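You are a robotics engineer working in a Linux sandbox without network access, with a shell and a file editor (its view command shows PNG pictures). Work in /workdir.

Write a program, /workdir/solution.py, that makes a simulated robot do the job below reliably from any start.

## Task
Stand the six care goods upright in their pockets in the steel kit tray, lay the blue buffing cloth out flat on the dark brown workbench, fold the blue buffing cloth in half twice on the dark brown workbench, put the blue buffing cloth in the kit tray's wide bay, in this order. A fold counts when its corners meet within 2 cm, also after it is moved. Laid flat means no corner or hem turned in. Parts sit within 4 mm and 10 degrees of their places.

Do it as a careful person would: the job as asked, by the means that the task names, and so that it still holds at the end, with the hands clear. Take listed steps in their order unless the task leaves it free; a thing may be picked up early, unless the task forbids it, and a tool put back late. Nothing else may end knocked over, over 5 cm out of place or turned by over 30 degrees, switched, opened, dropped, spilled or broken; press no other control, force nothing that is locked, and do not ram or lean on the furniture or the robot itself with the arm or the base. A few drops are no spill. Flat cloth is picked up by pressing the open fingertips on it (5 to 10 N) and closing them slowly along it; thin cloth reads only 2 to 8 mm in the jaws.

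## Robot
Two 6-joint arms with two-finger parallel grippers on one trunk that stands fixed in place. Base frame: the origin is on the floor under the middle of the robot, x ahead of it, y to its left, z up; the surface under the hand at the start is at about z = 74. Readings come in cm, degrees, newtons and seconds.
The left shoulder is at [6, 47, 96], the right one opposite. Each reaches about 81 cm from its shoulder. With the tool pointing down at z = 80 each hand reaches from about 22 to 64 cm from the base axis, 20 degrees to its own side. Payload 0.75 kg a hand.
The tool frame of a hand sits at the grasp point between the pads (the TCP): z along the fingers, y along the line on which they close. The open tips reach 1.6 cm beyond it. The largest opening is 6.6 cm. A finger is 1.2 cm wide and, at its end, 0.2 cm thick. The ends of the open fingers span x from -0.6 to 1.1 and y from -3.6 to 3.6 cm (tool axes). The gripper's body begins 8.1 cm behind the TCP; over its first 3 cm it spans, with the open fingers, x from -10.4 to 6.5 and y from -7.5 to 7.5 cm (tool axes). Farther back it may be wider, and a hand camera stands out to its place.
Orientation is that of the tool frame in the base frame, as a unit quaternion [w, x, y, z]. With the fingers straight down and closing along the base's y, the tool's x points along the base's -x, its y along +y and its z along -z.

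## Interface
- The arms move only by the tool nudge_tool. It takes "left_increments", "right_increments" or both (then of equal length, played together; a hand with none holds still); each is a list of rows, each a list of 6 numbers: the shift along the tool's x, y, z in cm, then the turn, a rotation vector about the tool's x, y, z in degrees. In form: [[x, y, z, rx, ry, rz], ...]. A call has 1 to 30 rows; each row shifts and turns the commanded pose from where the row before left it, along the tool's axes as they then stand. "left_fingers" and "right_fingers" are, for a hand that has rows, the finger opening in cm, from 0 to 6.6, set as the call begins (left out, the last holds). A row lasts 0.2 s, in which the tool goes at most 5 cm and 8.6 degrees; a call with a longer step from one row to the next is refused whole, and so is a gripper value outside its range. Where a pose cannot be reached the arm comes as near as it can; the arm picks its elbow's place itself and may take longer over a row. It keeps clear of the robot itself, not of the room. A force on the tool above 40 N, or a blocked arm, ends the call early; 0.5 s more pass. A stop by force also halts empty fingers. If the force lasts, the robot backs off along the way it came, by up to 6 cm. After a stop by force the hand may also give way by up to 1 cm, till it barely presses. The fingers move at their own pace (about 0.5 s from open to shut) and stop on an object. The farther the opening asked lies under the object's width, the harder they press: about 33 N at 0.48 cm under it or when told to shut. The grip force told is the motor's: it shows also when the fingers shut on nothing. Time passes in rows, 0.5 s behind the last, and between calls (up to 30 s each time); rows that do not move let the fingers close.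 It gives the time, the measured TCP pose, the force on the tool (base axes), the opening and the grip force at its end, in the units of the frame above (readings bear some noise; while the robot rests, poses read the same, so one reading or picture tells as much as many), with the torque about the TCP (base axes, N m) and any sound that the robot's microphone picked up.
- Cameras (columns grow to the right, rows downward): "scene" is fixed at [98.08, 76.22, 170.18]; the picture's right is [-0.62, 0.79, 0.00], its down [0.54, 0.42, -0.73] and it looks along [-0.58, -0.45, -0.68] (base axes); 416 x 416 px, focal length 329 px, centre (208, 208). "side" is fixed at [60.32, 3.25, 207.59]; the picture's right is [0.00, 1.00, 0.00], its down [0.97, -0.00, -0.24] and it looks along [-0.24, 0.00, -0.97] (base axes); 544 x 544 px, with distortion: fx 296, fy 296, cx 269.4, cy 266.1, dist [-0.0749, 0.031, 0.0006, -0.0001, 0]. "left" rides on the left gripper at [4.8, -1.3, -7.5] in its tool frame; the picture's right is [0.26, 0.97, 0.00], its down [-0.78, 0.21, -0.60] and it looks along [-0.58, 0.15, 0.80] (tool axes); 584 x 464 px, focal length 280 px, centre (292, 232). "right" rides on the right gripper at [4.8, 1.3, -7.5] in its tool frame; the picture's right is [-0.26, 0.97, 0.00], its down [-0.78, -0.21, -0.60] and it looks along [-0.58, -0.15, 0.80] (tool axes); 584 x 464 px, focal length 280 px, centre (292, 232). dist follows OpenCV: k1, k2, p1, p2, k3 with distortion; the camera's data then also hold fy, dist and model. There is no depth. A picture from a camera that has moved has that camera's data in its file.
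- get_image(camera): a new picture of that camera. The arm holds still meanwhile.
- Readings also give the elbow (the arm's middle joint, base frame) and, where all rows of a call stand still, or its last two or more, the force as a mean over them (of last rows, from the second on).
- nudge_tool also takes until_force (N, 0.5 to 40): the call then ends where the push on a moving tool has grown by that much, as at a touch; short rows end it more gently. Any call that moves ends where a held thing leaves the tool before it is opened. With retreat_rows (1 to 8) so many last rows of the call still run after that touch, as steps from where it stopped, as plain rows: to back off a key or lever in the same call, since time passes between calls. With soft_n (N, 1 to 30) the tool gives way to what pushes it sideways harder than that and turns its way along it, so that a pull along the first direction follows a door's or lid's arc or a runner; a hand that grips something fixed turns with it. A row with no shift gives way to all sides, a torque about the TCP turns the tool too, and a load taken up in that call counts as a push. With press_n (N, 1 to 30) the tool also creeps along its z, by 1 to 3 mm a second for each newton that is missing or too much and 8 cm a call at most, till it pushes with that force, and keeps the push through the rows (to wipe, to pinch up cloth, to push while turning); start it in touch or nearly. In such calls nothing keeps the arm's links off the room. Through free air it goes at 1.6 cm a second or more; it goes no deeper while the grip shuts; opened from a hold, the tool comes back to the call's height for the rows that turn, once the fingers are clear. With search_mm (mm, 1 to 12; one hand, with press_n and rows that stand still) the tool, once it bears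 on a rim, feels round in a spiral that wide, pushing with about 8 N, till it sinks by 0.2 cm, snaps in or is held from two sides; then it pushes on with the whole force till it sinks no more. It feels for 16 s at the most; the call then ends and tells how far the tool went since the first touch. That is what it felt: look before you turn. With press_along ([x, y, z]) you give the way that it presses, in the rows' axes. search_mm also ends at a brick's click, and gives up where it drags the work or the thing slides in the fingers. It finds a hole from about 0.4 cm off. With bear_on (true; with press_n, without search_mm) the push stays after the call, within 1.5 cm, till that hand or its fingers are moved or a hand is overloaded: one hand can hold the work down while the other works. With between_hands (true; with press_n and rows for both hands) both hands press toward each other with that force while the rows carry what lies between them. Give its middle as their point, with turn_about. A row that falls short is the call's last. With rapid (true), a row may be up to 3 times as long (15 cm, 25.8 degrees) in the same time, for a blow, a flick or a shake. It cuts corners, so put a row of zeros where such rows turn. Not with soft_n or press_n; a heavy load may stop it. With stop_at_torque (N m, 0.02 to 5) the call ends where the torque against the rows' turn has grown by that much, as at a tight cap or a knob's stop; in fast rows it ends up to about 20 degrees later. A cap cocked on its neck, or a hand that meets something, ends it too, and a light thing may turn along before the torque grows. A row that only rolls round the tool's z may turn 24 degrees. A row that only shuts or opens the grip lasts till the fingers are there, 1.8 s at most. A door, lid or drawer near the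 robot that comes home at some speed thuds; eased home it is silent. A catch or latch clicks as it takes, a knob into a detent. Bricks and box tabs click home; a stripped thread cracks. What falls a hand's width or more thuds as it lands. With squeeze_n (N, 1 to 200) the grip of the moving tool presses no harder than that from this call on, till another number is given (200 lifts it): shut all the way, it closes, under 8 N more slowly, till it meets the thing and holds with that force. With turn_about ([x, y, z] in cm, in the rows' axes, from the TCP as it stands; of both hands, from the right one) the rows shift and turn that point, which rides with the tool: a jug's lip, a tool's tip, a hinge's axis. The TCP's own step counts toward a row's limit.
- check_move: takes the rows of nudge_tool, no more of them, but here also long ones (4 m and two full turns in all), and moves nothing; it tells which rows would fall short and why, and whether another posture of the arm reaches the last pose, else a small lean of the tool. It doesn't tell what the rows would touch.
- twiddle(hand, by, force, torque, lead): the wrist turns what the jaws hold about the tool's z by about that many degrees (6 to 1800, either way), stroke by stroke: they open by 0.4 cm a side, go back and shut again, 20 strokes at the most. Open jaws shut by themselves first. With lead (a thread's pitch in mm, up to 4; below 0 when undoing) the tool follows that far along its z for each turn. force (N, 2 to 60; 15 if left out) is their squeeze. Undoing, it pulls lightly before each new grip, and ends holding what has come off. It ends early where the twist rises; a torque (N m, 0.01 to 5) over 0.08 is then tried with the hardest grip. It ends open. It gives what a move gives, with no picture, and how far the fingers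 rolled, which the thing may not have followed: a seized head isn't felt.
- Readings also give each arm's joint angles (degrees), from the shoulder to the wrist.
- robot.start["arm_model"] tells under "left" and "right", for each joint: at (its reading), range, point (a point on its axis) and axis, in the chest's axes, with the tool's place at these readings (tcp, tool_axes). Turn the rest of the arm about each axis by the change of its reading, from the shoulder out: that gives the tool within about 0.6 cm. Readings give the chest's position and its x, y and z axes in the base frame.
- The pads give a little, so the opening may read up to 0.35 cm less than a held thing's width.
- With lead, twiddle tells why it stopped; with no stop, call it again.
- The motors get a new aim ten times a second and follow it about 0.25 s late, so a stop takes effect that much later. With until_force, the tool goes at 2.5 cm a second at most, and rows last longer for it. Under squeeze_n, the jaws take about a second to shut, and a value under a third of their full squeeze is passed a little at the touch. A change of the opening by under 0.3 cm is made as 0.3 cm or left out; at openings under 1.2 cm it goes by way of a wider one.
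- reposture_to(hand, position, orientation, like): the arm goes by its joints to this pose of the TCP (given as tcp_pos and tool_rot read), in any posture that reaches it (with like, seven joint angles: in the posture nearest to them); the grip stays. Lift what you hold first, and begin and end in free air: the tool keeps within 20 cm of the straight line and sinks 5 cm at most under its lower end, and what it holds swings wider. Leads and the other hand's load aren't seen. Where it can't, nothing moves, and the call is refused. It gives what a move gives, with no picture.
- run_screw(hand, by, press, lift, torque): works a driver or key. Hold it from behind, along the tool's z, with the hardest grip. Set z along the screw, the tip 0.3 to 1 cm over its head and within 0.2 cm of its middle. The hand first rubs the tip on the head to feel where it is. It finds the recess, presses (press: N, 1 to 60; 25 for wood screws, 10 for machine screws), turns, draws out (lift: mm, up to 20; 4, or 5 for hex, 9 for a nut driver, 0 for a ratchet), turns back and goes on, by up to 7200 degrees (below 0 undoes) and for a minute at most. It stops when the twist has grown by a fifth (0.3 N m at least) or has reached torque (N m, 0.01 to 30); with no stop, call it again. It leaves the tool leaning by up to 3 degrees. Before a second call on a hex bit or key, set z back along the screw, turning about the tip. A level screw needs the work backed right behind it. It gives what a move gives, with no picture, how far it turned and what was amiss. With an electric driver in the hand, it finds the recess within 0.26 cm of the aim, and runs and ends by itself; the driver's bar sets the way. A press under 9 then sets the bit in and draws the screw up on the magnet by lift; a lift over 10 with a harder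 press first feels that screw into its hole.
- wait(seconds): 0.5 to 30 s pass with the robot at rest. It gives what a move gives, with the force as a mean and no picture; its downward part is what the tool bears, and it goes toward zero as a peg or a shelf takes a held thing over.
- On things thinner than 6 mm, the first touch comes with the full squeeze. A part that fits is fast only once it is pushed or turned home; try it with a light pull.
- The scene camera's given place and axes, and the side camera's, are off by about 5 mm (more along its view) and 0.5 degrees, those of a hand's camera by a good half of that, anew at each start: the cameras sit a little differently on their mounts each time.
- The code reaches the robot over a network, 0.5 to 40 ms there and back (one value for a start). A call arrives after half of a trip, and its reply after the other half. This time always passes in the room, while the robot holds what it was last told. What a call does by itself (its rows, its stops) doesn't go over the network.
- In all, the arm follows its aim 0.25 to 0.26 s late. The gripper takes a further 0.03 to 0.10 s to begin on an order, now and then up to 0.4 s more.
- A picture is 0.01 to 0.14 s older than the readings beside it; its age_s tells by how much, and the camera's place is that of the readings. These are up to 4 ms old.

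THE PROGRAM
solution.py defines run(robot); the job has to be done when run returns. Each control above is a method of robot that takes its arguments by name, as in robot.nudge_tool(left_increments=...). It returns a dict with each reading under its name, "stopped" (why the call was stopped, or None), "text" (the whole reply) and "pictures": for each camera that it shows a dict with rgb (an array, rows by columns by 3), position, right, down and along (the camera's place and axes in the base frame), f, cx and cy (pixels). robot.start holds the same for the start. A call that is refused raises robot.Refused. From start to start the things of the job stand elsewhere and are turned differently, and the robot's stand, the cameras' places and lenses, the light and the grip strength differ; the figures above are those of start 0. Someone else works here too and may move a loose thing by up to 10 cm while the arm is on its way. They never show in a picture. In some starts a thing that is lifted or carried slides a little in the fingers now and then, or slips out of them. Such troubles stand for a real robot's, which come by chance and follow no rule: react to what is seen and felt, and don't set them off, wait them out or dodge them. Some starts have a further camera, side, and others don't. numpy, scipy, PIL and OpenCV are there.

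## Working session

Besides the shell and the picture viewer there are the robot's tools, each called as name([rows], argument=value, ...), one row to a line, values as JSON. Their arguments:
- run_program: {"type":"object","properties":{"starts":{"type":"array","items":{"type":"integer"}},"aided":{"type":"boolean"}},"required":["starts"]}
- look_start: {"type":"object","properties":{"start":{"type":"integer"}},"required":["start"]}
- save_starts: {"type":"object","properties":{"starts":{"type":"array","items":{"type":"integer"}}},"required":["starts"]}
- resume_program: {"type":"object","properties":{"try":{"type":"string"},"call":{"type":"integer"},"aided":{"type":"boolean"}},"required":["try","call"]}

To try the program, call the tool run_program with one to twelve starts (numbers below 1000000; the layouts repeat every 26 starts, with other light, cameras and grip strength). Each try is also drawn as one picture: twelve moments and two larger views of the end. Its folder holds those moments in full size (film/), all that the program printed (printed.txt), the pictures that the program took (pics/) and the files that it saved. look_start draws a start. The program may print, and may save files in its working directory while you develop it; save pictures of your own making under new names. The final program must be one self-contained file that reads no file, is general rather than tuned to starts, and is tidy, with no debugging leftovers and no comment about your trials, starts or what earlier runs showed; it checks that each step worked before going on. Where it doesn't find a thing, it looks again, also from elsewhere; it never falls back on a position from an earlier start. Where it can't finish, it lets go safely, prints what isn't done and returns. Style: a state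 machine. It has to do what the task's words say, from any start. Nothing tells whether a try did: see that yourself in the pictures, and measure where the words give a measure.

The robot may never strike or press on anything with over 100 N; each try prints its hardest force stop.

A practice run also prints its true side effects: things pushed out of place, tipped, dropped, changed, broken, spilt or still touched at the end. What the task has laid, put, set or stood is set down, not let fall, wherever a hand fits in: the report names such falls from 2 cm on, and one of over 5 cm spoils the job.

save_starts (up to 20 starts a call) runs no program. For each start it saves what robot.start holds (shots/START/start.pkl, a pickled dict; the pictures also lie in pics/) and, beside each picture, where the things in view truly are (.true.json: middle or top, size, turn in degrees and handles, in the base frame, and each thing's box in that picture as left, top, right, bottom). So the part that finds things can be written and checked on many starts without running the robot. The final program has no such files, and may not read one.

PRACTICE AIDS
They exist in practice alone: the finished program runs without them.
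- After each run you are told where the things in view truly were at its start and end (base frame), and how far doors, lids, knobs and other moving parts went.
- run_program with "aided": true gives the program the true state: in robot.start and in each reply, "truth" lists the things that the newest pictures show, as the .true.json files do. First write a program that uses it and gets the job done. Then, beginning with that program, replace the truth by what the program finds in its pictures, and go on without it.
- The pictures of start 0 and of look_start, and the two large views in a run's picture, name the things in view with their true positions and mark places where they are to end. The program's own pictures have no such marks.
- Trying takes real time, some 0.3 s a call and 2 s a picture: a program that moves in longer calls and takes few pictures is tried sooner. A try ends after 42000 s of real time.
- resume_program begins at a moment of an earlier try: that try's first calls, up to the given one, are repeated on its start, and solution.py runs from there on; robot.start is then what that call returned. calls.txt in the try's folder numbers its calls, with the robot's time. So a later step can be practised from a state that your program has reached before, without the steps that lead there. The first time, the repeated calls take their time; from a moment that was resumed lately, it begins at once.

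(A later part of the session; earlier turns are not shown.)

```bash
cd /workdir && cat src/dev2.py exp/cx.py exp/d3.py exp/d6.py exp/d8.py exp/h1.py; cat multi.sh look.sh; cat variants.txt
```

```text
import pickle, time
LOG=[]; OUT=open('out.txt','w'); T0=time.time()
np.set_printoptions(linewidth=200,suppress=True,precision=2)
class Spy:
    def __init__(s,r): s.r=r; s.start=r.start; s.Refused=r.Refused; s.clock=r.start.get('clock',0); s.truth=r.start.get('truth'); s.n=0; s.last=r.start; SPY.append(s)
    def __getattr__(s,name):
        def call(**k):
            try: r=getattr(s.r,name)(**k)
            except s.Refused as e: P('REFUSED',name,str(e)[:200]); s.n+=1; raise
            s.n+=1; s.clock=r.get('clock',s.clock); s.truth=r.get('truth',s.truth)
            if 'clock' in r: s.last=r
            extra={k:v for k,v in r.items() if k not in ('text','pictures','truth','stopped','clock','chest position','chest axes') and not k.startswith(('left_','right_')) and 'joints allow' not in k}
            if extra and name!='get_image': P('EXTRA',name,str(extra)[:400])
            if r.get('stopped'): P('STOPPED',name,r['stopped'])
            return r
        return call
SPY=[]
def P(*a): print('[%d %.0fs]'%(SPY[0].n,SPY[0].clock),*a,file=OUT,flush=True)
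def true(name): return [t for t in (SPY[0].truth or []) if name in t['name']]
_look=Body.look
def look(self,arm):
    v=_look(self,arm); v.n=SPY[0].n
    LOG.append(dict(n=SPY[0].n,side=arm.side,q=arm.q.copy(),pose=(v.pose.p,v.pose.R),mount=(arm.mount.p,arm.mount.R),opening=arm.opening,truth=SPY[0].truth,errors=arm.errors.copy(),tint=v.bench_tint))
    return v
Body.look=look
STOPS=[]
_send=Body.send
def send(self,rows,fingers=None,**o):
    b={a:a.q.copy() for a in rows}; _send(self,rows,fingers,**o)
    for a in rows: STOPS.append(dict(n=SPY[0].n,side=a.side,before=b[a],q=a.q.copy(),goal=a.goal.copy(),aim=a.aim.copy(),drift=a.drift.copy(),loads=a.loads(a.q),give=a.give.copy(),rows=len(rows[a]),force=a.force.copy()))
Body.send=send
def dump(**k): pickle.dump(dict(log=LOG,stops=STOPS,start={a:b for a,b in SPY[0].start.items() if a!='pictures'},**k),open('log.pkl','wb'))
class Saver(pickle.Pickler):
    def persistent_id(s,o):
        if isinstance(o,type) and globals().get(o.__name__) is o and o.__module__==Pose.__module__: return ('cls',o.__name__)
        if isinstance(o,Spy): return ('robot',)
        if isinstance(o,Kind): return ('kind',o.name)
class Loader(pickle.Unpickler):
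    def persistent_load(s,p): return globals()[p[1]] if p[0]=='cls' else SPY[0] if p[0]=='robot' else KINDS[p[1]]
def mark(r): return [r['clock']]+list(r['left_tcp_pos'])+list(r['right_tcp_pos'])
def keep(job,state):
    """checkpoint before a state"""
    with open('ck_%d.pkl'%SPY[0].n,'wb') as f:
        pickle.dump(dict(n=SPY[0].n,mark=mark(SPY[0].last),state=state),f)
        j=copy.copy(job); j.grain=None; j.calibration=None
        if j.blank is not None:
            j.blank=copy.copy(j.blank)
            for k in ('smooth','shade','tint','tint_bounds'): setattr(j.blank,k,None)
            j.blank.likenesses={}
        Saver(f).dump(j)
def revive():
    import glob
    m=np.array(mark(SPY[0].start)); best=[]
    for f in glob.glob('/workdir/ck/*.pkl')+glob.glob('/workdir/runs/*/ck_*.pkl'):
        h=pickle.load(open(f,'rb')); d=np.abs(np.array(h['mark'])-m); best.append((d[0]*0.05+d[1:].sum(),f))
    d,f=min(best,key=lambda b:(round(b[0],2),[-ord(c) for c in b[1]]))
    if d>1.0: f=BASE
    with open(f,'rb') as fh:
        h=pickle.load(fh); job=Loader(fh).load()
    SPY[0].n=h['n']; P('REVIVED',f,'%.2f'%d,h['state'])
    if 'clock' in SPY[0].start: job.body.note(SPY[0].start)
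    if d>1.0:
        SPY[0].n=CALL
        for arm in job.body.arms: job.body.synchronise(arm)
    return job,h['state']
BASE=CALL=None
KEEP=set()
def drive(job,state):
    while state:
        if state.__name__ in KEEP: keep(job,state.__name__)
        try: state=state()
        except Trouble as trouble: state=job.recover(state,trouble)
def main(robot):
    if 'arm_model' in robot.start:
        job=Job(robot); drive(job,job.wake)
    else:
        job,state=revive(); drive(job,getattr(job,state))
def run(robot):
    robot=Spy(robot)
    try: main(robot)
    except Exception:
        import traceback; P(traceback.format_exc()); print('EXC')
    P('real',time.time()-T0)
    dump()
# cloth experiment helpers (truth guided)
FINGERTIP = vec(0.35, 0, TIP)
def tip_pose(point, R): return Pose(point - R @ FINGERTIP, R)
def tip(arm): return arm.tool.apply(FINGERTIP)
def gtip(arm): return arm.tool_at(arm.goal).apply(FINGERTIP)
def holding(arm, point, yaw, least=0):
    out = heading(point - arm.shoulder)
    for lean in np.arange(least, 80, 1.0):
        pose = tip_pose(point, pointing_down(yaw, lean, out))
        reach = pose.apply(arm.model.wrist) - arm.shoulder
        if norm(reach) < 54: break
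    return pose
def softness(arm):
    J=arm.model.jacobian(arm.goal)[1][2]
    return float((J**2*vec(0.16,0.16,0.19,0.5,0.5,0.5)).sum()*0.573)
class X:
    def __init__(s,job):
        s.job=job; s.b=job.body; s.L,s.R=job.left,job.right; s.yaw={}
        s.b.picture('side'); t=true('steel kit tray')[0]
        s.T=Pose(job.world.tray.p-vec(*t['centre'][:2],0),np.eye(3)); P('gauge',s.T.p)
    def cloth(s,tag='',cams=('side',)):
        for c in cams: s.b.picture(c)
        t=true('blue')[0]; c=s.T.apply(np.array(t['own_corners']))
        P(tag,'open',t['lies_open'],'top',t['top_z'],c.round(1).tolist(),'sides',[round(norm(c[i]-c[i-1]),1) for i in (1,2,3,0)],'diag',round(norm(c[0]-c[2]),1),round(norm(c[1]-c[3]),1))
        s.t=t; return c
    def pinch_pose(s,arm,point,closing,free=0,quiet=False):
        best=None
        for d in sorted(range(-free,free+1,10),key=abs):
            for side in (90,-90):
                yaw=closing+d+side; out=heading(point-arm.shoulder)
                for lean in range(0,50,4):
                    lean*=np.sign(np.cos(np.radians(yaw-out)))
                    pose=tip_pose(point,pointing_down(yaw,lean)); q=arm.joints_for(pose,np.zeros(6))
                    if q is not None and q[2]>28 and q[1]<67 and arm.joints_for(pose.shifted(8*UP),q) is not None:
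                        cost=abs(lean)+abs(d)/2+abs(wrap(yaw-out))/10
                        if best is None or cost<best[0]: best=(cost,pose,q,yaw,lean)
                        break
        s.yaw[arm]=best[3]
        if not quiet: P('  pinch pose',arm.side,point,'yaw',round(best[3]),'lean',best[4])
        return best[1:3]
    def pinch(s,what,opening=3.5,force=8.0,squeeze=60,look=True):
        """what: {arm:(point,closing,free)}"""
        b=s.b; poses={}
        for arm,(point,closing,free) in what.items():
            pose,q=s.pinch_pose(arm,vec(*point[:2],BENCH),closing,free); poses[arm]=pose
            b.rise(arm,80); b.travel(arm,arm.joints_for(pose.shifted(8*UP),q),81,opening)
        b.move_both({a:[p.shifted(1.5*UP)] for a,p in poses.items()},2.0)
        b.settle(list(poses),0.3)
        soft={a:softness(a) for a in poses}; depth={a:force*soft[a]-0.2 for a in poses}
        b.move_both({a:[p.shifted(-depth[a]*UP)] for a,p in poses.items()},0.5,free=False)
        for k in range(2):
            if all(abs(a.force[2]-force)<3 for a in poses): break
            P('  adjust',[(a.side,a.force[2],round(soft[a],3),tip(a)[2].round(2)) for a in poses])
            for a in poses: depth[a]+=(force-a.force[2])*soft[a]*0.8*(abs(a.force[2]-force)>2)
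            b.move_both({a:[p.shifted(-depth[a]*UP)] for a,p in poses.items()},0.5,free=False)
        for a in poses:
            P('  pressed',a.side,tip(a),a.force)
            if look: b.look(a)
        b.send({a:[[0.0]*6] for a in poses},0.0,squeeze_n=squeeze)
        for a in poses: P('  shut',a.side,tip(a),a.force,a.opening,a.grip)
        b.move_both({a:[p.shifted(2.5*UP)] for a,p in poses.items()},0.8,free=False)
        for a in poses:
            P('  lifted',a.side,tip(a),a.force,a.opening,a.grip)
            if look: b.look(a)
    def go(s,paths,step=3.0,yaws=None,least=0,free=False):
        """paths: {arm:[tip points]}"""
        poses={}
        n=None
        for arm,pts in paths.items():
            pts=[gtip(arm)]+[np.array(p,float) for p in pts]; y0=s.yaw[arm]; y1=(yaws or {}).get(arm,y0); y1=y0+wrap(y1-y0)
            fine=[a+(b-a)*t for a,b in zip(pts,pts[1:]) for t in ((0.34,0.67,1) if len(pts)<5 else (1,))]
            poses[arm]=[holding(arm,p,y0+(y1-y0)*(i+1)/len(fine),least) for i,p in enumerate(fine)]; s.yaw[arm]=y1
        s.b.move_both(poses,step,free=free)
        P('  at',*[(a.side,tip(a).round(1).tolist(),(tip(a)-gtip(a)).round(1).tolist(),a.force.tolist(),a.opening,a.grip) for a in paths])
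    def drop(s,arms,opening=3.0,up=8):
        s.b.fingers(arms,opening)
        s.b.move_both({a:[a.tool_at(a.goal).shifted(up*UP)] for a in arms},2.0,free=False)
    def overview(s,arm,point,d=(34,38,42,46)):
        s.b.rise(arm); s.b.travel(arm,next(arm.viewpoints(vec(*point[:2],BENCH),d)),fingers=OPEN); return s.b.look(arm)
def trial(x,what,opening=4.0,force=8.0,squeeze=60,roll=0.0,steps=None,look=False,tag=''):
    b=x.b; poses={}
    for arm,(point,closing) in what.items():
        pose,q=x.pinch_pose(arm,vec(*point[:2],BENCH),closing,0,quiet=True)
        poses[arm]=tip_pose(vec(*point[:2],BENCH),pose.R@turn((roll,0,0)))
        if norm(arm.tool.p-pose.p)>14 or norm(turn_of(arm.tool.R@pose.R.T))>40: b.travel(arm,arm.joints_for(pose.shifted(5*UP),q),78,opening)
    b.move_both({a:[p.shifted(3*UP),p.shifted(1.0*UP)] for a,p in poses.items()},2.5,fingers=opening)
    b.move_both({a:[p.shifted(-(force*softness(a)*0.8-0.2)*UP)] for a,p in poses.items()},0.5,free=False)
    info={a:'F %.0f z %.2f roll %.1f M %.2f'%(a.force[2],tip(a)[2],np.degrees(a.tool.R[2,1]),np.array(SPY[0].last[a.side+'_moment'])@a.tool.R[:,0]) for a in poses}
    if look:
        for a in poses: b.look(a)
    t0=SPY[0].clock
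    try:
        for o in steps or [0.0]: b.send({a:[[0.0]*6] for a in poses},o,squeeze_n=squeeze)
    except Slip as e: P('slip in closing',str(e)[:60])
    for a in poses: info[a]+=' shut %.2f/%.0f in %.1fs'%(a.opening,a.grip,SPY[0].clock-t0)
    try: b.move_both({a:[p.shifted(2.5*UP)] for a,p in poses.items()},1.0,free=False)
    except Slip as e: P('slip',str(e)[:40])
    for a in poses:
        n=b.look(a).n if look else 0
        P('TRIAL',tag,'o',opening,a.side,info[a],'lifted %.2f/%.0f'%(a.opening,a.grip),n)
    try: b.move_both({a:[p.shifted(0.8*UP)] for a,p in poses.items()},1.5,free=False)
    except Slip as e: P('slip',str(e)[:40])
    b.send({a:[[0.0]*6] for a in poses},opening)
    b.move_both({a:[p.shifted(3*UP)] for a,p in poses.items()},2.5,free=False)
def main(robot):
    job,state=revive(); experiment(job)
def drag_lay(x,yc,w,far,near,h,step=2.0):
    L,R=x.L,x.R
    x.go({L:[(far,yc+w/2,74+h+3)],R:[(far,yc-w/2,74+h+3)]}); x.b.wait(1.0)
    path=[(far+(near-far)*t,75.2+(h+1.8)*(1-t)) for t in np.linspace(0,1,8)[1:]]
    e=[0]*(len(path)-2)+[0.4,0.8]
    x.go({L:[(a,yc+w/2-k,z) for (a,z),k in zip(path,e)],R:[(a,yc-w/2+k,z) for (a,z),k in zip(path,e)]},step)
def sides(c):
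    far=sorted(sorted(c,key=lambda p:-p[0])[:2],key=lambda p:-p[1]); near=sorted(sorted(c,key=lambda p:p[0])[:2],key=lambda p:-p[1])
    v=unit((far[0]-far[1])*vec(1,1,0)); return far,near,np.cross(v,UP),v
def stretch(x,yc,w,z=106,xx=45):
    L,R=x.L,x.R
    for k in range(8):
        x.go({L:[(xx,yc+w/2,z)],R:[(xx,yc-w/2,z)]})
        lag=w-(tip(L)[1]-tip(R)[1])
        if lag>0.7: return w-lag
        w+=1.5
    return w
def arc(a,b,height,end=75.4,n=9):
    return [vec(*(a[:2]+(b[:2]-a[:2])*t),a[2]+(end-a[2])*t+height*np.sin(np.pi*t)**0.8) for t in np.linspace(0,1,n+1)[1:-1]]+[vec(*b[:2],end)]
def watch_drop(x,arms,opening=3.0):
    x.b.fingers(arms,opening)
    for up in (0,2,3,4):
        if up: x.b.move_both({a:[a.tool_at(a.goal).shifted(up*UP)] for a in arms},1.5,free=False)
        for a in arms: x.b.look(a)
        x.cloth('drop+%d'%up)
def first(x):
    L,R=x.L,x.R
    c=x.cloth('start'); m=x.T.apply(x.t['centre'])
    inside=lambda i,d=1.6: c[i]+d*unit((m-c[i])*vec(1,1,0))
    x.pinch({L:(inside(3),heading(m-c[3])+90,40),R:(inside(1),heading(m-c[1])+90,40)},look=False)
    x.go({L:[gtip(L)+12*UP,(42,10,102)],R:[gtip(R)+12*UP,(42,-20,102)]},yaws={L:-90,R:90})
def variant():
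    L=open('/workdir/variants.txt').read().strip().split('\n'); open('/workdir/variants.txt','w').write('\n'.join(L[1:]+L[:1])); P('VARIANT',L[0]); return eval('dict(%s)'%L[0])
def press(x,poses,opening,force=7):
    b=x.b
    for arm,pose in poses.items():
        if norm(arm.tool.p-pose.p)>14 or norm(turn_of(arm.tool.R@pose.R.T))>40:
            b.rise(arm,80); b.travel(arm,arm.joints_for(pose.shifted(6*UP),np.zeros(6)),79,opening)
    b.move_both({a:[p.shifted(3*UP),p.shifted(1.0*UP)] for a,p in poses.items()},2.5,fingers=opening)
    b.settle(list(poses),0.25)
    b.move_both({a:[p.shifted(-(force*softness(a)*0.8-0.2)*UP)] for a,p in poses.items()},0.5,free=False)
    P('  pressed',*[(a.side,tip(a).round(1).tolist(),a.force.tolist()) for a in poses])
def gather(x,shifts,opening,steps=(0.0,),**o):
    """close while shifting"""
    b=x.b; start={a:a.tool_at(a.goal) for a in shifts}; before=opening
    for s in steps:
        t0=SPY[0].clock; n=max(1,int(round((before-s)/0.8)))
        j={a:a.line([start[a].shifted(sh*(1-s/opening))],1,n) for a,sh in shifts.items()}
        try: b.send({a:a.rows_along(p) for a,p in j.items()},s,**o)
        except Slip as e: P('slip',str(e)[:60])
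        P('  closing',s,'%.1fs'%(SPY[0].clock-t0),*[(a.side,a.opening,a.grip,a.force.tolist()) for a in shifts]); before=s
def state_of(x,arms,tag):
    P('  '+tag,*[(a.side,tip(a).round(1).tolist(),a.force.tolist(),a.opening,a.grip) for a in arms])
def cloth_likeness(view):
    tint=view.tint-view.bench_tint.astype(np.float32); blueness=tint[...,1]-tint[...,0]
    return np.clip(np.minimum((blueness+0.3*tint[...,2]-0.42)/0.3,(blueness-0.12)/0.1)+0.5,0,1)
def see_corner(view,guess,out,z=BENCH+0.1,r=5):
    ch=Chart(guess[:2]-r,guess[:2]+r,0.08); px=view.project(ch.points(z))
    m=cv2.morphologyEx(((sample(cloth_likeness(view),px)>0.5)&view.shows(px)).astype(np.uint8),cv2.MORPH_OPEN,np.ones((3,3),np.uint8))
    n,lab,st,_=cv2.connectedComponentsWithStats(m); pts=ch.xy[lab==1+st[1:,4].argmax()]
    return vec(*pts[(pts@out[:2]).argmax()],BENCH)
def peek(x,what,back=4.5,up=5,z=BENCH+0.1):
    """what {arm:(corner,outward,yaw)}"""
    b=x.b; res={}; poses={}
    for a,(c,out,yaw) in what.items():
        for lean in range(0,50,4):
            pose=tip_pose(vec(*c[:2],BENCH+up)+back*direction(yaw)*(1-lean/60),pointing_down(yaw,lean,heading(c-a.shoulder))); q=a.joints_for(pose,np.zeros(6))
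            if q is not None and q[2]>24: break
        b.rise(a,79); b.travel(a,q,78,OPEN)
    for a,(c,out,yaw) in what.items():
        res[a]=see_corner(b.look(a),c,out,z); P('  corner',a.side,res[a],'vs truth',res[a]-c)
    return res
np.set_printoptions(legacy='1.25')
BASE='/workdir/runs/035_start1/ck_349.pkl'; CALL=349
def result(x,tag):
    c=x.cloth(tag); P('RESULT',tag,np.sort([norm(c[i]-c[j]) for i in range(4) for j in range(i)]).round(1)); return c
def overview(x,arm,p,d=(26,30)):
    for q in itertools.islice(arm.viewpoints(on_bench(p),d),0,1):
        x.b.travel(arm,q,fingers=OPEN); x.b.look(arm)
class Carry2(Carry):
    """stations: origin xyz, heading of the lay, pitch; holds have .across .depth"""
    def tips(s,st):
        n=direction(st[3]); t=direction(st[3]+90); down=np.cos(np.radians(st[4]))*n-np.sin(np.radians(st[4]))*UP
        return [st[:3]+h.across*t+h.depth*down for h in s.holds]
    def poses(s,st):
        return [reaching(h.arm,tip,about_z(st[3]-s.psi)@h.level) for h,tip in zip(s.holds,s.tips(st))]
    def stages(self, stations, step):
        fine = [stations[0] if self.station is None else self.station]
        for end in stations:
            change = np.abs(end - fine[-1])
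            fine += list(np.linspace(fine[-1], end, int(max(norm(change[:3]), change[3] / 3) / step) + 2)[1:])
        return [self.poses(station) for station in fine[1:]]
def experiment(job):
    x=X(job); L,R=x.L,x.R; b=x.b; w=job.world; w.to_cloth=distance_chart(w.bare&False); H=Hands(b); k=variant()
    for a in (L,R): b.rise(a,82)
    b.send({a:[[0.0]*6] for a in (L,R)},4.0,squeeze_n=200)
    c=x.cloth('half')+vec(0,0.3,0); B,A=on_bench((c[0]+c[3])/2),on_bench((c[1]+c[2])/2); t=unit(B-A); n=np.cross(t,UP); S=A+19*n
    h=Hold(L,A+2*n,-t,0,k.get('roll',10),-90,15); j=Hold(R,S-2*n+2.2*t,-t,35,0,-90,25)
    for q,sg in ((h,1),(j,-1)): q.level=turn(17*np.cross(sg*n,UP))@q.level
    h.across,h.depth,j.across,j.depth=-2,0.4,-17+k.get('slack',0.3),2.2
    C=Carry2([h,j]); C.psi=heading(t); length=29.2; half=length/2
    E=vec(*k.get('E',(29,6)),0); psi=k.get('psi',0); n=direction(psi); low,back,brush,bulge=[k.get(*a) for a in (('low',1.2),('back',0.3),('brush',2.0),('bulge',0.5))]
    at=lambda d,z:vec(*(E+d*n)[:2],BENCH+z,psi,90)
    st=[vec(*(A+t)[:2],BENCH+7,C.psi,45),vec(*(A+8*t)[:2],BENCH+length*0.7,C.psi,70),at(2,length+2.5),at(-2,length+2.5),at(1.5+brush,length-1.5),at(half+2+brush,half-1)]
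    ok=C.passable(w,st); P('passable',ok,h.cost(w),j.cost(w),arms_apart({L:h.joints,R:j.joints}))
    if not ok: return
    H.approach(C.holds)
    for q in C.holds: H.take(q); b.look(q.arm)
    H.carry(C,st[:4]); b.wait(1.0); x.cloth('hang',('side','scene')); P('lag',norm(np.subtract(*C.tips(C.station)))-norm(tip(L)-tip(R)),L.opening,R.opening); b.look(L); b.look(R)
    H.carry(C,st[4:],2.0); c=x.cloth('half way',('side','scene'))+vec(0,0.3,0); b.look(L); b.look(R)
    E2=(c[0]+c[3])/2; far=(C.station[:3]-E2)@n; top=C.station[2]-BENCH; way=[]; side=(C.station[:3]-E2)@direction(psi+90); P('far',far,'side',side)
    for f in np.linspace(0,1,7)[1:]:
        d=(1-f)*(1-bulge)+bulge*(1-np.sin(f*np.pi/2)); z=(1-f)*(1-bulge)+bulge*np.cos(f*np.pi/2)
        way.append(vec(*(E2+(back+d*(far-back))*n+side*(1-f)*direction(psi+90))[:2],BENCH+low+z*(top-low),psi,90*(1-f)))
    H.carry(C,way,1.6); b.settle(C.arms,0.3,2); P('  tips',*[(tip(a)-gtip(a)).round(1).tolist() for a in C.arms]); result(x,'down'); b.look(L); b.look(R)
    C.station=C.station+vec(*(-9.5*direction(psi+90)),0,0); h.across+=9.5; j.across+=9.5
    H.let_go(C,2.0); c=result(x,'two'); b.park(R); overview(x,L,C.station[:3]+n*half/2,(26,30,34)); keep(job,'quarter')
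class Hold2(Hold):
    def __init__(s,arm,point,yaw,level,tilt=0,spread=4.0,force=8,travel=0.0,toward=None,top=0.0):
        s.arm,s.point,s.spread,s.force,s.travel,s.level,s.askew=arm,on_bench(point)+top*UP,spread,force,travel,level,0
        s.upright=pointing_down(yaw); ahead=direction(yaw); s.outward=toward if toward is not None else ahead
        axis=np.cross(ahead*np.sign(ahead@(s.point-arm.shoulder)),UP)
        s.lean=max(tilt,lean_needed(arm,s.point,s.upright,axis,58.0)); s.R=turn(s.lean*axis)@s.upright
        s.lands=s.ends=0; s.joints=arm.joints_for(s.tool(0),np.zeros(6))
    def tool(s,at=0,opening=0):
        edge=vec(0.5*np.sign(-s.R[2,0])*min(1.0,abs(s.R[2,0])/0.15),0,0)
        return Pose(s.point+at*s.outward-s.R@(FINGERTIP+edge)+0.2*UP,s.R)
    def pressing(s,at=0):
        q=s.arm.joints_for(s.tool(at),s.joints); return q-0.46*s.force*JOINT_SOFTNESS*(UP@s.arm.model.jacobian(q)[1][:3])
def take2(b,h,steps):
    arm=h.arm; b.move(arm,[h.tool().shifted(0.9*UP)],2.0,h.spread); b.settle([arm],0.2)
    b.follow({arm:list(np.linspace(arm.goal,h.pressing(),5)[1:])},free=False); P('  pressed',arm.side,(arm.tool.p-h.tool().p).round(1).tolist(),arm.force[2]); b.look(arm); before=h.spread
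    for s in steps:
        b.follow({arm:[h.pressing(h.travel*(1-v/h.spread)) for v in np.linspace(before,s,max(2,int(before-s)+1))[1:]]},s,free=False); before=s
    P('  shut',(arm.tool.p-h.tool().p).round(1).tolist(),arm.opening,arm.grip)
    b.move(arm,[h.tool(h.travel).shifted(2*UP)],1.0,0.0,free=False); P('  lifted',arm.opening,arm.grip)
def holds(w,L,R,A,S,t,n,D):
    d=unit(-t-n); lv=lambda sg,f:turn(17*np.cross(sg*n,UP))@pointing_down(heading(-t)+f)
    hs=[(c,h) for f in (0,180) for ti in (0,15,25) for h in [Hold2(L,A-D*d,heading(d)+f,lv(1,-90),ti,6.6,5)] for c in [h.cost(w)] if c<1e9]
    js=[(c,h) for y in range(0,360,20) for ti in (0,15,25) for h in [Hold2(R,S-2*n+2.2*t,heading(t)+y,lv(-1,-90),ti)] for c in [h.cost(w)] if c<1e9]
    return sorted([(a+g+max(4-ap,0),i,k,h,j) for i,(a,h) in enumerate(hs) for k,(g,j) in enumerate(js) for ap in [arms_apart({L:h.joints,R:j.joints})] if ap>2])
def experiment(job):
    x=X(job); L,R=x.L,x.R; b=x.b; w=job.world; w.to_cloth=distance_chart(w.bare&False); H=Hands(b); k=variant()
    for a in (L,R): b.rise(a,82)
    b.send({a:[[0.0]*6] for a in (L,R)},OPEN,squeeze_n=200)
    c=x.cloth('half')+vec(0,0.3,0); B,A=on_bench((c[0]+c[3])/2),on_bench((c[1]+c[2])/2); t=unit(B-A); n=np.cross(t,UP); S=A+19*n; D=k.get('D',1.6)
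    A=A+vec(0,0.2,0)
    for cost,_,_,h,j in holds(w,L,R,A,S,t,n,D):
        h.across,h.depth,j.across,j.depth=-1.2,1.2,-17+k.get('slack',0.5),2.2
        C=Carry2([h,j]); C.psi=heading(t); length=29.2; half=length/2
        E=vec(*k.get('E',(29,6)),0); psi=k.get('psi',0); nn=direction(psi); low,back,brush,bulge=[k.get(*a) for a in (('low',1.2),('back',0.0),('brush',2.0),('bulge',0.5))]
        at=lambda d,z:vec(*(E+d*nn)[:2],BENCH+z,psi,90)
        st=[vec(*(A+t)[:2],BENCH+7,C.psi,45),vec(*(A+8*t)[:2],BENCH+length*0.7,C.psi,70),at(2,length+2.5),at(-2,length+2.5),at(1.5+brush,length-1.5),at(half+2+brush,half-1)]
        ok=C.passable(w,st); P('passable',ok,round(cost,1),h.lean,j.lean,h.joints.round(),j.joints.round())
        if ok: break
    if OFF: return
    n=nn; H.approach(C.holds)
    take2(b,h,(0.0,)); b.look(L); take2(b,j,(3,2,0))
    H.carry(C,st[:4]); b.wait(1.0); x.cloth('hang',('side','scene')); P('lag',norm(np.subtract(*C.tips(C.station)))-norm(tip(L)-tip(R)),L.opening,R.opening)
    H.carry(C,st[4:],2.0); c=x.cloth('half way',('side','scene'))+vec(0,0.3,0); b.look(L); b.look(R)
    E2=(c[0]+c[3])/2; far=(C.station[:3]-E2)@n; top=C.station[2]-BENCH; way=[]; side=(C.station[:3]-E2)@direction(psi+90); P('far',far,'side',side)
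    for f in np.linspace(0,1,7)[1:]:
        d=(1-f)*(1-bulge)+bulge*(1-np.sin(f*np.pi/2)); z=(1-f)*(1-bulge)+bulge*np.cos(f*np.pi/2)
        way.append(vec(*(E2+(back+d*(far-back))*n+side*(1-f)*direction(psi+90))[:2],BENCH+low+z*(top-low),psi,90*(1-f)))
    H.carry(C,way,1.6); b.settle(C.arms,0.3,2); P('  tips',*[tip(a).round(1).tolist() for a in C.arms]); result(x,'down'); b.look(L)
    C.station=C.station+vec(*(-9.5*direction(psi+90)),0,0); h.across+=9.5; j.across+=9.5
    H.let_go(C,3.0); c=result(x,'two'); b.park(R); overview(x,L,C.station[:3]+n*half/2,(26,30,34)); keep(job,'quarter')
OFF=False
np.set_printoptions(legacy='1.25')
BASE='/workdir/runs/014_start1/ck_277.pkl'; CALL=345
def wide(b,h,o1=2.6,up=0.9,sq=200):
    a=h.arm; still={a:[[0.0]*6]}
    b.move(a,[h.tool().shifted(3*UP),h.tool().shifted(1.2*UP)],2.5,h.spread); b.settle([a],0.2)
    b.follow({a:list(np.linspace(a.goal,h.pressing(),5)[1:])},free=False); F=a.force[2]; before=a.tool.p-h.tool().p
    b.send(still,o1,squeeze_n=200); b.move(a,[h.tool().shifted(up*UP)],1.0,free=False); b.send(still,0.0,squeeze_n=sq)
    shut=a.opening; after=a.tool.p-h.tool().p
    b.move(a,[h.tool().shifted(3*UP)],1.0,0.0,free=False); P('PINCH',h.spread,h.force,'F',F,before.round(1),after.round(1),'shut',shut,'lifted',a.opening,a.grip)
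def path(b,a,R0,points,step=2.5):
    b.move(a,[reaching(a,p,R0) for p in points],step,free=False)
def experiment(job):
    x=X(job); L,R=x.L,x.R; b=x.b; k=variant(); b.park(L)
    c=x.cloth('strip')+vec(0,0.3,0); A,B=on_bench((c[0]+c[1])/2),on_bench((c[2]+c[3])/2); v=unit(B-A); u=np.cross(v,UP)
    M=(A+B)/2-k.get('inset',6)*u+k.get('off',0)*v; h=Hold2(R,M,heading(u),None,0,k.get('o',6.6),k.get('F',6))
    b.rise(R,80); b.travel(R,R.joints_for(h.tool().shifted(5*UP),h.joints),79,h.spread)
    wide(b,h,k.get('o1',2.6),k.get('up',0.9)); b.look(R)
    hang=k.get('hang',18.0); d=-v; S=M+k.get('from',6)*v
    path(b,R,h.upright,[M+10*UP,M+(hang+3)*UP,S+(hang+3)*UP]); b.wait(1.0); c=x.cloth('hang'); P('ALONG z',(c[:,2]-c[:,2].min()).round(1)); b.look(R)
    drop=k.get('drop',0); run=k.get('run',20); low=k.get('low',1.2)
    path(b,R,h.upright,[S+(hang-drop)*UP+0.7*d],1.5)
    path(b,R,h.upright,[S+f*run*d+((1-f)*(hang-drop)+f*low)*UP for f in (0.25,0.5,0.75,1)],1.8); result(x,'down')
    b.send({R:[[0.0]*6]},3.0,squeeze_n=200); E=S+run*d; path(b,R,h.upright,[E+4*UP+d,E+12*UP+2*d],1.5); c=result(x,'two'); P('ALONG',((c-c.mean(0))@v).round(1),'ACROSS',((c-c.mean(0))@u).round(1)); overview(x,R,E-9*d,(26,30,34)); keep(job,'quarter')
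BASE='/workdir/runs/014_start1/ck_277.pkl'; CALL=317
def fold_one(x,k):
    L,R=x.L,x.R; b=x.b; w=x.job.world; w.to_cloth=distance_chart(w.bare&False); H=Hands(b)
    c=x.cloth('flat')+vec(0,0.3,0); A,B=on_bench((c[0]+c[1])/2),on_bench((c[2]+c[3])/2); v=unit(B-A); u=np.cross(v,UP)
    C=Carry([Hold(L,B-2*v,u,0,0,-90),Hold(R,A+2*v,u,0,0,90)]); H.approach(C.holds)
    for h in C.holds: H.take(h)
    m=C.middle; at=lambda xx,z:vec(xx,m[1],BENCH+z,-heading(u),C.span)
    H.carry(C,[vec(m[0],m[1],BENCH+3,0,C.span),at(m[0],17),at(28,17)]); b.wait(1.0); x.cloth('hang')
    H.carry(C,[at(28+22*f,1.2+(14.5-1.2)*(1-f**1.3)) for f in (0.1,0.25,0.5,0.75,1)],2.0); x.cloth('down'); H.let_go(C); result(x,'one')
    overview(x,R,vec(42,m[1],0),(30,34)); b.park(L); keep(x.job,'strip')
def experiment(job):
    x=X(job); fold_one(x,{})
#!/bin/bash
# multi.sh n cols scale runs... : key lines and the last n pictures of each run
n=$1; c=$2; s=$3; shift 3; F=""
for r in "$@"; do d=$(ls -d runs/${r}_start*); echo "== $r"; grep -E "${G:-VARIANT|ALONG|PINCH shut|RESULT two|Error|Trouble|Slip|STOPPED}" $d/out.txt | sed 's/^\[[0-9]* [0-9]*s\] //' | cut -c1-${W:-130}; F="$F $(ls $d/pics/*.png | grep -v side | sort -t/ -k4 -V | tail -$n)"; done
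python3 mont.py v/a.jpg $c $s $F
#!/bin/bash
# look.sh run n cols scale : key log lines + last n pictures of all cameras but side
d=$(ls -d runs/${1}_start*); grep -E "${G:-VARIANT|RESULT|ALONG| open [0-9]|Error|Trouble|Slip|STOPPED|lifted|PINCH}" $d/out.txt | sed 's/ sides.*//' | cut -c1-170
python3 mont.py v/a.jpg ${3:-3} ${4:-0.6} $(ls $d/pics/*.png | grep -v side | sort -t/ -k4 -V | tail -${2:-6})
os=(3.3,)
```

```bash
cd /workdir && cat runs/092_start1/out.txt | cut -c1-220; ls runs/092_start1 runs/092_start1/pics; cat src/f_plan.py
```

```text
[347 468s] REVIVED /workdir/runs/089_start1/ck_347.pkl 0.12 strip
[348 468s] gauge [-0.36 -0.27  0.  ]
[348 468s] VARIANT os=(3.3,)
[349 468s] strip open 0.5 top 75.5 [[37.9, -24.0, 74.2], [37.1, -23.8, 74.1], [37.0, 15.6, 74.8], [37.7, 15.6, 74.1]] sides [0.8, 39.4, 1.0, 39.6] diag 39.6 39.4
[354 474s] stroke open 0.47 top 75.7 [[39.6, -24.1, 74.3], [39.2, -24.0, 74.2], [36.7, 15.2, 74.8], [37.4, 15.3, 74.1]] sides [0.4, 39.3, 1.0, 39.5] diag 39.4 39.3
[354 474s] ALONG stroke [-0.5 -0.4 38.8 38.9] across [5.4 5.8 8.2 7.5] z [0.3 0.2 0.8 0.1] top 75.7
[358 476s] arch open 0.48 top 75.7 [[38.6, -24.1, 74.2], [38.1, -24.0, 74.1], [36.7, 15.2, 74.8], [37.4, 15.3, 74.1]] sides [0.5, 39.2, 1.0, 39.4] diag 39.4 39.3
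[358 476s] ALONG arch [-0.5 -0.4 38.8 38.9] across [6.4 6.9 8.2 7.5] z [0.2 0.1 0.8 0.1] top 75.7
[364 484s] in open 0.48 top 76.4 [[38.9, -24.1, 74.2], [38.3, -24.0, 74.1], [36.7, 15.2, 74.8], [37.4, 15.3, 74.1]] sides [0.6, 39.2, 1.0, 39.4] diag 39.4 39.3
[364 484s] ALONG in [-0.5 -0.4 38.8 38.9] across [6.1 6.7 8.2 7.5] z [0.2 0.1 0.8 0.1] top 76.4
[367 485s] shut 0.24 open 0.48 top 76.4 [[38.6, -24.1, 74.4], [37.8, -24.0, 74.1], [36.7, 15.2, 74.8], [37.4, 15.3, 74.1]] sides [0.9, 39.2, 1.0, 39.4] diag 39.3 39.3
[367 485s] ALONG shut 0.24 [-0.5 -0.4 38.8 38.9] across [6.4 7.2 8.2 7.5] z [0.4 0.1 0.8 0.1] top 76.4
[370 488s] dragged open 0.47 top 83.4 [[38.2, -53.3, 78.9], [37.9, -53.4, 78.3], [34.7, -14.9, 74.8], [35.4, -14.8, 74.1]] sides [0.7, 38.8, 1.0, 38.9] diag 38.8 38.9
[370 488s] ALONG dragged [-3.6 -3.7 34.8 34.9] across [4.  4.3 7.4 6.7] z [4.9 4.3 0.8 0.1] top 83.4
[373 491s] mid open 0.31 top 92.7 [[38.2, -39.9, 91.6], [38.1, -39.7, 90.0], [34.7, -14.9, 74.8], [35.4, -14.8, 74.1]] sides [1.6, 29.3, 1.0, 30.7] diag 30.3 29.7
[373 491s] ALONG mid [-25.3 -25.1  -0.4  -0.2] across [4.1 4.2 7.8 7.1] z [17.6 16.   0.8  0.1] top 92.7
[375 494s] down open 0.27 top 78.4 [[36.8, -14.8, 75.0], [36.7, -14.0, 74.9], [34.7, -14.9, 74.4], [35.3, -14.8, 74.1]] sides [0.8, 2.2, 0.7, 1.7] diag 2.2 1.8
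[375 494s] ALONG down [-0.2  0.6 -0.4 -0.2] across [5.7 5.9 7.8 7.2] z [1.  0.9 0.4 0.1] top 78.4
[379 498s] free open 0.27 top 76.4 [[36.0, -14.8, 74.7], [36.7, -13.9, 74.8], [34.7, -14.9, 74.2], [35.3, -14.8, 74.1]] sides [1.1, 2.3, 0.6, 0.9] diag 1.4 1.8
[379 498s] ALONG free [-0.2  0.7 -0.4 -0.2] across [6.5 5.9 7.8 7.2] z [0.7 0.8 0.2 0.1] top 76.4
[380 498s] two open 0.27 top 76.4 [[36.0, -14.8, 74.7], [36.7, -13.9, 74.8], [34.7, -14.9, 74.2], [35.3, -14.8, 74.1]] sides [1.1, 2.3, 0.6, 0.9] diag 1.4 1.8
[380 498s] RESULT two [0.6 0.9 1.1 1.4 1.8 2.3]
[382 500s] real 72.78561449050903
runs/092_start1:
calls.txt
ck_382.pkl
film
film.png
log.pkl
out.txt
pics
printed.txt
solution.py

runs/092_start1/pics:
391_side.json
391_side.png
392_side.json
392_side.png
397_side.json
397_side.png
400_right.json
400_right.png
401_side.json
401_side.png
404_right.json
404_right.png
406_right.json
406_right.png
407_side.json
407_side.png
409_right.json
409_right.png
410_side.json
410_side.png
413_right.json
413_right.png
414_side.json
414_side.png
416_right.json
416_right.png
417_side.json
417_side.png
419_side.json
419_side.png
420_right.json
420_right.png
423_side.json
423_side.png
424_side.json
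424_side.png
426_right.json
426_right.png


# ---------------------------------------------------------------- what stands where, and how to move it

BIN_TOP, HEAP_TOP = 86.0, 80.0
PLATE_FRONT, PLATE_TOP = 18.3, 84.0


@functools.lru_cache(maxsize=None)
def gripper_cloud(opening):
    """Points all over the gripper and the wrist, in the tool frame."""
    parts = [box_points(np.linspace(-10.4, 6.5, 12), np.linspace(-7.5, 7.5, 11), (-8.1,)),
             box_points((-10.4, 6.5), np.linspace(-7.5, 7.5, 11), (-9.6, -11.1)),
             round_points(*[(4.5, z) for z in (-14, -17, -20, -23)])[::3]]
    for side in (-1, 1):
        sections = finger_points(side, opening).reshape(3, 4, 3)
        for a, b in zip(sections, sections[1:]):
            corners = np.linspace(a, b, 8)
            parts += [corners.reshape(-1, 3), ((corners[:, :2] + corners[:, 2:]) / 2).reshape(-1, 3)]
    return np.vstack(parts)


def distance_chart(mask):
    """For each cell of the bench's chart, the distance in cm to the nearest cell of the mask."""
    return np.minimum(cv2.distanceTransform((~mask).astype(np.uint8), cv2.DIST_L2, 3) * BENCH_CHART.cell, 99)


def on_chart(chart, points):
    """Values of a chart of the bench under the points."""
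    index = np.clip(np.round(BENCH_CHART.cells(points)), 0, np.array(BENCH_CHART.shape[::-1]) - 1).astype(int)
    return chart[index[..., 1], index[..., 0]]


class World:
    """What is known to stand on the bench."""

    def __init__(self, tray):
        self.tray, self.tray_doubt = tray, np.zeros((3, 3))
        self.things = []
        self.bare = np.zeros(BENCH_CHART.shape, bool)
        self.to_bin = self.to_cloth = distance_chart(self.bare)

    def chart(self, views):
        """Note where the bench is bare, and where the bin and the cloth are."""
        self.bare = np.any([bench_grain(view)[1] > 0 for view in views], axis=0)
        points = BENCH_CHART.points(BENCH)

        def covered_by(colour):
            seen = np.any([(sample(view.likeness(colour), view.project(points)) > 0.5) & view.shows(view.project(points))
                           for view in views], axis=0)
            return cv2.morphologyEx((seen & ~self.bare).astype(np.uint8), cv2.MORPH_OPEN, np.ones((7, 7), np.uint8)) > 0

        self.to_bin = distance_chart(covered_by("orange")) - 2.5
        self.to_cloth = distance_chart(covered_by("blue") & (ndimage.binary_fill_holes(
            cv2.morphologyEx(self.bare.astype(np.uint8), cv2.MORPH_CLOSE, np.ones((25, 25), np.uint8)))))

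    def tray_touched(self, by=1.0):
        self.tray_doubt = self.tray_doubt + np.diag((by * vec(0.3, 0.3, 1.0)) ** 2)

    def move_tray(self, tray):
        for thing in self.things:
            if thing.pocket is not None:
                thing.pose = tray @ self.tray.inverse() @ thing.pose
        self.tray = tray

    def track_tray(self, view):
        """Fit a hand's view to the tray, and move the tray by its likely share of the misfit.

        Returns the tray as it stands relative to that camera and how unsure its pockets' place is, or None."""
        view, read = copy.copy(view), view.pose
        for thing in self.things:
            if thing.pocket is not None:
                view.hide(thing.points, 4)
        goods = np.max([view.likeness(colour) for colour in ("red", "yellow", "green", "pink", "blue")], axis=0) > 0.7
        view.hidden = view.hidden | cv2.dilate(cv2.erode(goods.astype(np.uint8), np.ones((5, 5))), np.ones((15, 15)))
        lever = -np.column_stack([np.eye(6)[:, :2], np.append(np.radians(np.cross(UP, read.p - self.tray.p)), UP)])
        scatter = np.linalg.inv(spread(0.2, 0.2, 0.15, 0.4, 0.4, 0.4)) + lever @ self.tray_doubt @ lever.T
        fits = []
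        for shift in [np.zeros(3)] + [0.6 * direction(angle) for angle in range(0, 360, 60)]:
            view.pose = read
            share, information = fit_view(view, self.tray.shifted(shift), np.linalg.inv(scatter), (12, 8, 5, 3, 3))
            fits.append((share - 0.05 * norm(shift), shift, view.pose, information))
            if share > 0.85:
                break
        share, shift, pose, information = max(fits, key=lambda fit: fit[0])
        P('  tray share %.2f' % share, len(fits), len(visible_edges(view, self.tray)[0]), shift, read.twist_to(pose))
        if share < 0.68:
            return None
        seen = read @ pose.inverse() @ self.tray.shifted(shift)
        x, y, yaw = self.tray_doubt @ lever.T @ np.linalg.solve(scatter, read.twist_to(pose))
        noise = np.linalg.inv(information + 1e-3 * np.eye(6))
        self.tray_doubt = self.tray_doubt - self.tray_doubt @ lever.T @ np.linalg.solve(scatter + noise, lever @ self.tray_doubt)
        self.move_tray(self.tray.moved(vec(x + shift[0], y + shift[1], 0, 0, 0, yaw)))
        swing = np.hstack([np.eye(3), np.radians(np.cross(np.eye(3), seen.apply((STRIP, 0, FOAM)) - read.p)).T])[:2]
        return seen, np.sqrt(np.trace(swing @ np.linalg.inv(np.linalg.inv(scatter) + information) @ swing.T))

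    @staticmethod
    def on_bench(point):
        return 14 < point[0] < 88 and -60 < point[1] < 84

    def level_at(self, point):
        """The height of the surface under a point."""
        x, y, _ = self.tray.local(point)
        return BENCH if abs(x) > TRAY_HALF[0] or abs(y) > TRAY_HALF[1] else FOAM if x < STRIP_EDGE else FLOOR

    def pocket_pose(self, number, yaw=0.0):
        return Pose(np.append(POCKETS[number][1], FLOOR), about_z(yaw))

    def in_pocket(self, number, checked=False):
        return Thing(KINDS[POCKETS[number][0]], self.tray @ self.pocket_pose(number), number, checked)

    def gaps(self, points, without=None):
        """The least distance of the points from each thing that is in the way."""
        local = self.tray.local(points)
        walls = np.maximum(np.abs((np.abs(local[:, :2]) - TRAY_HALF + 0.2).max(1)) - 0.2, local[:, 2] - RIM)
        foam = solid_distances(local - vec(STRIP, 0, BENCH), vec(3.55, 12, FOAM - BENCH))
        gaps = [points[:, 2] - BENCH, walls, foam, np.maximum(points[:, 0] - PLATE_FRONT, points[:, 2] - PLATE_TOP),
                np.maximum(on_chart(self.to_bin, points), points[:, 2] - BIN_TOP),
                np.maximum(on_chart(self.to_cloth, points), points[:, 2] - HEAP_TOP) + 0.3]
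        return np.array([gap.min() for gap in gaps + [t.distances(points) for t in self.things if t is not without]])

    def carrying_path(self, start, end, cloud, without):
        """Poses from start to end, each as low as lets the cloud pass over everything."""
        twist = start.twist_to(end)
        shares = np.linspace(0, 1, int(max(norm(twist[:3]) / 1.5, norm(twist[3:]) / 8)) + 3)
        poses, rises = [start.toward(end, share) for share in shares], []
        for pose in poses:
            points = pose.apply(cloud)
            rises.append(next((rise for rise in range(14) if self.gaps(points + rise * UP, without).min() > 1.0), 14))
        rises = ndimage.maximum_filter1d(rises, 3)
        steps = np.abs(np.subtract.outer(range(len(poses)), range(len(poses))))
        return [pose.shifted(rise * UP) for pose, rise in zip(poses, (rises - 1.2 * steps).max(1))]


def entry_poses(kind, way, steepness):
    """Poses that take a thing into its pocket, relative to its seat: tilted, it dips the corner that lies
    toward heading `way` in, leans it against the walls there, and rights itself along them."""
    toward = np.sign(direction(way).round(3)) if kind.symmetry else direction(way)
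    corner = toward * kind.size / 2
    slope = steepness * toward * np.minimum((0.6 if kind.symmetry else 0.8) / kind.size, 0.27)
    dip = 0.6 * steepness
    poses = []
    for tilt, inward, depth in ((1, -0.25, -0.7), (1, -0.25, dip), (1, 0.22, dip), (0, 0.18, 1.0)):
        R = turn(tilt * np.degrees(np.arctan(norm(slope))) * np.cross(UP, unit(slope)))
        poses.append(Pose(corner - R @ corner + inward * toward + (FOAM - FLOOR - depth) * UP, R))
    return poses


class Transfer:
    """One way to move a thing: with which arm and grasp (the tool in the thing's frame), and where to.

    Fingers that close `askew` to the thing's faces turn it by that much."""

    def __init__(self, arm, thing, tool, width, askew):
        self.arm, self.thing, self.width, self.askew = arm, thing, width, askew
        self.approach = thing.pose.inverse() @ tool
        self.grasp = Pose(thing.pose.p, about_z(askew) @ thing.pose.R).inverse() @ tool
        self.wide, self.loose = min(OPEN, width + 2.6 + abs(askew) / 15), min(OPEN, width + 0.8)
        self.target = self.pocket = self.joints = None
        self.cost = 0.0

    def standoff(self, tool):
        """The tool lifted until its fingertips are above the thing."""
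        points = (tool @ self.grasp.inverse()).apply(self.thing.kind.points)
        return tool.shifted((points[:, 2].max() + 1.5 - tool.apply(finger_points(1, 0))[:, 2].min()) * UP)

    def way_in(self):
        """The tool high above the thing, just above it, and at the grasp."""
        tool = self.thing.pose @ self.approach
        standoff = self.standoff(tool)
        return standoff.shifted(max(85 - standoff.apply(GRIPPER)[:, 2].min(), 0) * UP), standoff, tool

    def viewpoint(self, blank):
        """Joints near the way in from which the hand's camera sees the whole thing."""
        arm, view = self.arm, copy.copy(blank)
        for q in itertools.chain([arm.joints_for(self.way_in()[0], self.joints)], arm.viewpoints(self.thing.middle, (23, 27, 32, 38))):
            if q is not None:
                view.pose = arm.camera_at(q)[0]
                if view.frames(view.project(self.thing.points), 25).all():
                    return q
        raise Trouble("the %s cannot be seen from nearby" % self.thing.kind.name)

    def station(self, world, tool, opening, headroom=8):
        """Joints and cost of having the hand at a pose, or None where it cannot come or does not fit."""
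        q = self.arm.joints_for(tool, np.zeros(6))
        if q is None or abs(q[5]) > 160 or self.arm.joints_for(tool.shifted(headroom * UP), q) is None:
            return None
        gaps = world.gaps(tool.apply(gripper_cloud(opening)), self.thing)
        if gaps.min() < 0.12:
            return None
        strain = 0.1 * max(30 - q[2], 0) + 0.1 * max(22 - q[4], 0) + 0.5 * max(q[1] - 65, 0)
        return q, 3 * (np.maximum(1.3 - gaps, 0) ** 2).sum() + strain

    def path(self, world, start, end, held):
        cloud = np.vstack([gripper_cloud(self.width), held.apply(self.thing.kind.points[::2])])
        return world.carrying_path(start, end, cloud, self.thing)

    def to(self, world, target, pocket=None):
        """This transfer ending at a target pose, or None."""
        station = self.station(world, target @ self.grasp, self.loose if pocket is not None else self.wide)
        if station is None:
            return None
        transfer = copy.copy(self)
        transfer.target, transfer.pocket = target, pocket
        transfer.cost += station[1] + norm(turn_of(target.R @ self.thing.pose.R.T)) / 150
        return transfer

    def entries(self, world, held):
        """The ways into the pocket that the hand has room for, the best first."""
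        kind, found = self.thing.kind, []
        for way, steepness in itertools.product(range(45, 405, 90 if kind.symmetry else 45), (1.0, 0.7, 0.4)):
            poses = entry_poses(kind, way, steepness)
            stations = [self.station(world, self.target @ pose @ held.inverse(), self.width, 0) for pose in poses]
            if all(stations):
                found.append((max(cost for _, cost in stations) + 12 * (1 - steepness), poses))
        return [poses for _, poses in sorted(found, key=lambda entry: entry[0])]

    def passable(self, world):
        start, end = (tool.shifted(3.2 * UP) for tool in (self.thing.pose @ self.approach, self.target @ self.grasp))
        joints = self.arm.line(self.path(world, start, end, self.grasp.inverse()), 3.0, seed=self.joints)
        return joints is not None and all(q[4] > 11 and abs(q[3]) < 100 for q in joints)


def grasps(world, arm, thing, leans, askews=(0,), stretch=0.0):
    """The transfers that can take a thing up as it stands or lies, the easiest first.

    At a `stretch` of 1 the fingertips take it high up and at its near end."""
    kind, axes = thing.kind, thing.pose.R
    if not kind.symmetry and abs(axes[2, 2]) > 0.7:
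        outward = heading(thing.middle - arm.shoulder)
        closings, askews = [(outward + yaw, kind.size[0]) for yaw in range(0, 360, 15)], (0,)
    else:
        level = [(np.cross(axes[:, 2], UP), kind.size[0])] if not kind.symmetry else \
            [(axes[:, i], kind.size[i]) for i in (0, 1) if abs(axes[2, i]) < 0.4]
        closings = [(heading(axis) + side, width) for axis, width in level for side in (-90, 90)]
    found = []
    for (yaw, width), lean, askew in itertools.product(closings, leans, askews):
        if askew and width > 3:
            continue
        pad = thing.pose.apply(kind.grip * UP) if thing.upright else thing.middle
        pad[2] = max(pad[2], thing.points[:, 2].min() + 1.6)
        R = pointing_down(yaw + askew, lean)
        length = np.abs(direction(yaw) @ axes) @ kind.size if kind.symmetry else 0.0
        nearer = max(length / 2 - 1.0 - 0.3 * width * abs(np.tan(np.radians(askew))), 0)
        pad += stretch * ((kind.high_grip - kind.grip) * UP * thing.upright - nearer * direction(yaw) - 0.35 * R[:, 2])
        tool = Pose(pad - R @ PAD, R)
        transfer = Transfer(arm, thing, tool, width, askew)
        station = transfer.station(world, tool, transfer.wide)
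        if station is not None:
            transfer.joints, transfer.lean = station[0], lean
            transfer.cost = station[1] + abs(lean) / 12 + abs(askew) / 5 + 3.0 * (width > 5.2) + abs(station[0][5]) / 200
            found.append(transfer)
    return sorted(found, key=lambda transfer: transfer.cost)


def cheapest(world, transfers):
    ranked = sorted((transfer for transfer in transfers if transfer), key=lambda transfer: transfer.cost)
    return next((transfer for transfer in ranked[:12] if transfer.passable(world)), None)


def plan_stowing(world, arm, thing):
    """A transfer that takes a standing thing straight to a free pocket of its kind, or None."""
    taken = [other.pocket for other in world.things if other is not thing]
    pockets = [n for n, pocket in enumerate(POCKETS) if pocket[0] == thing.kind.name and n not in taken]
    if not thing.upright:
        return None
    return cheapest(world, [grasp.to(world, world.tray @ world.pocket_pose(n, yaw), n)
                            for grasp in grasps(world, arm, thing, (0, 10, 20))[:8] for n in pockets
                            for yaw in range(0, 360, thing.kind.symmetry or 45)])


def free_spots(world, thing, home, limit):
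    """Places on the bench with room for a thing and within `limit` of `home`, the handiest first."""
    roomy = distance_chart(~ndimage.binary_closing(world.bare, iterations=4))
    spots = []
    for xy in box_points(np.arange(28, 78, 2.0), np.arange(-25, 72, 2.0), (0,))[:, :2]:
        reach, way = norm(xy - home), norm(xy - thing.middle[:2])
        if reach < limit:
            gap = world.gaps(np.append(xy, BENCH + 2)[None], thing)[1:].min()
            room = min(gap, on_chart(roomy, xy) + 2)
            if room > 6 or (way < 7 and gap > 4.5):
                spots.append((max(reach - 53, 0) + max(28 - reach, 0) + 0.5 * max(10 - room, 0) + way / 15, xy))
    return [xy for _, xy in sorted(spots, key=lambda spot: spot[0])]


def plan_standing(world, options, home, limit=np.inf):
    """A transfer with one of these grasps that stands their thing on the bench near `home`, or None."""
    thing = options[0].thing
    upended = np.eye(3) if thing.pose.R[2, 2] > -0.5 else turn((0, 90, 0))
    for xy in free_spots(world, thing, home, limit)[:120]:
        transfer = cheapest(world, [
            grasp.to(world, resting(thing.kind, about_z(yaw + heading(thing.pose.R[:, 0])) @ upended, xy).pose)
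            for grasp in options if norm(xy - grasp.arm.shoulder[:2]) < 76 for yaw in range(0, 360, 15)])
        if transfer:
            return transfer
    return None


def plan_staging(world, arms, thing, stretch):
    """A transfer that stands a thing where the left hand takes it more easily, or None."""
    home = arms[0].shoulder[:2]
    options = [grasp for arm in arms
               for grasp in grasps(world, arm, thing, (-45, -30, 0, 15, 25, 30, 35, 40, 44, 48, 51, 54, 57, 60),
                                   (0, -15, 15, -28, 28, -38, 38) if thing.upright else (0,), stretch)[:6 if thing.upright else 16]]
    limit = max(norm(thing.middle[:2] - home) - 1.5, 56) if thing.upright else np.inf
    return plan_standing(world, options, home, limit) if options else None


def plan_next(world, arms, things):
    """The next transfer: straight into a pocket if that can be done, else to a better place on the bench."""
    nearest = sorted(things, key=lambda thing: norm(thing.middle - arms[0].shoulder))
    lowest = sorted(nearest, key=lambda thing: thing.kind.size[2])
    plans = itertools.chain((plan_stowing(world, arms[0], thing) for thing in lowest),
                            (plan_staging(world, arms, thing, stretch) for stretch in (0, 0.5, 1) for thing in nearest))
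    return next((plan for plan in plans if plan), None)
```

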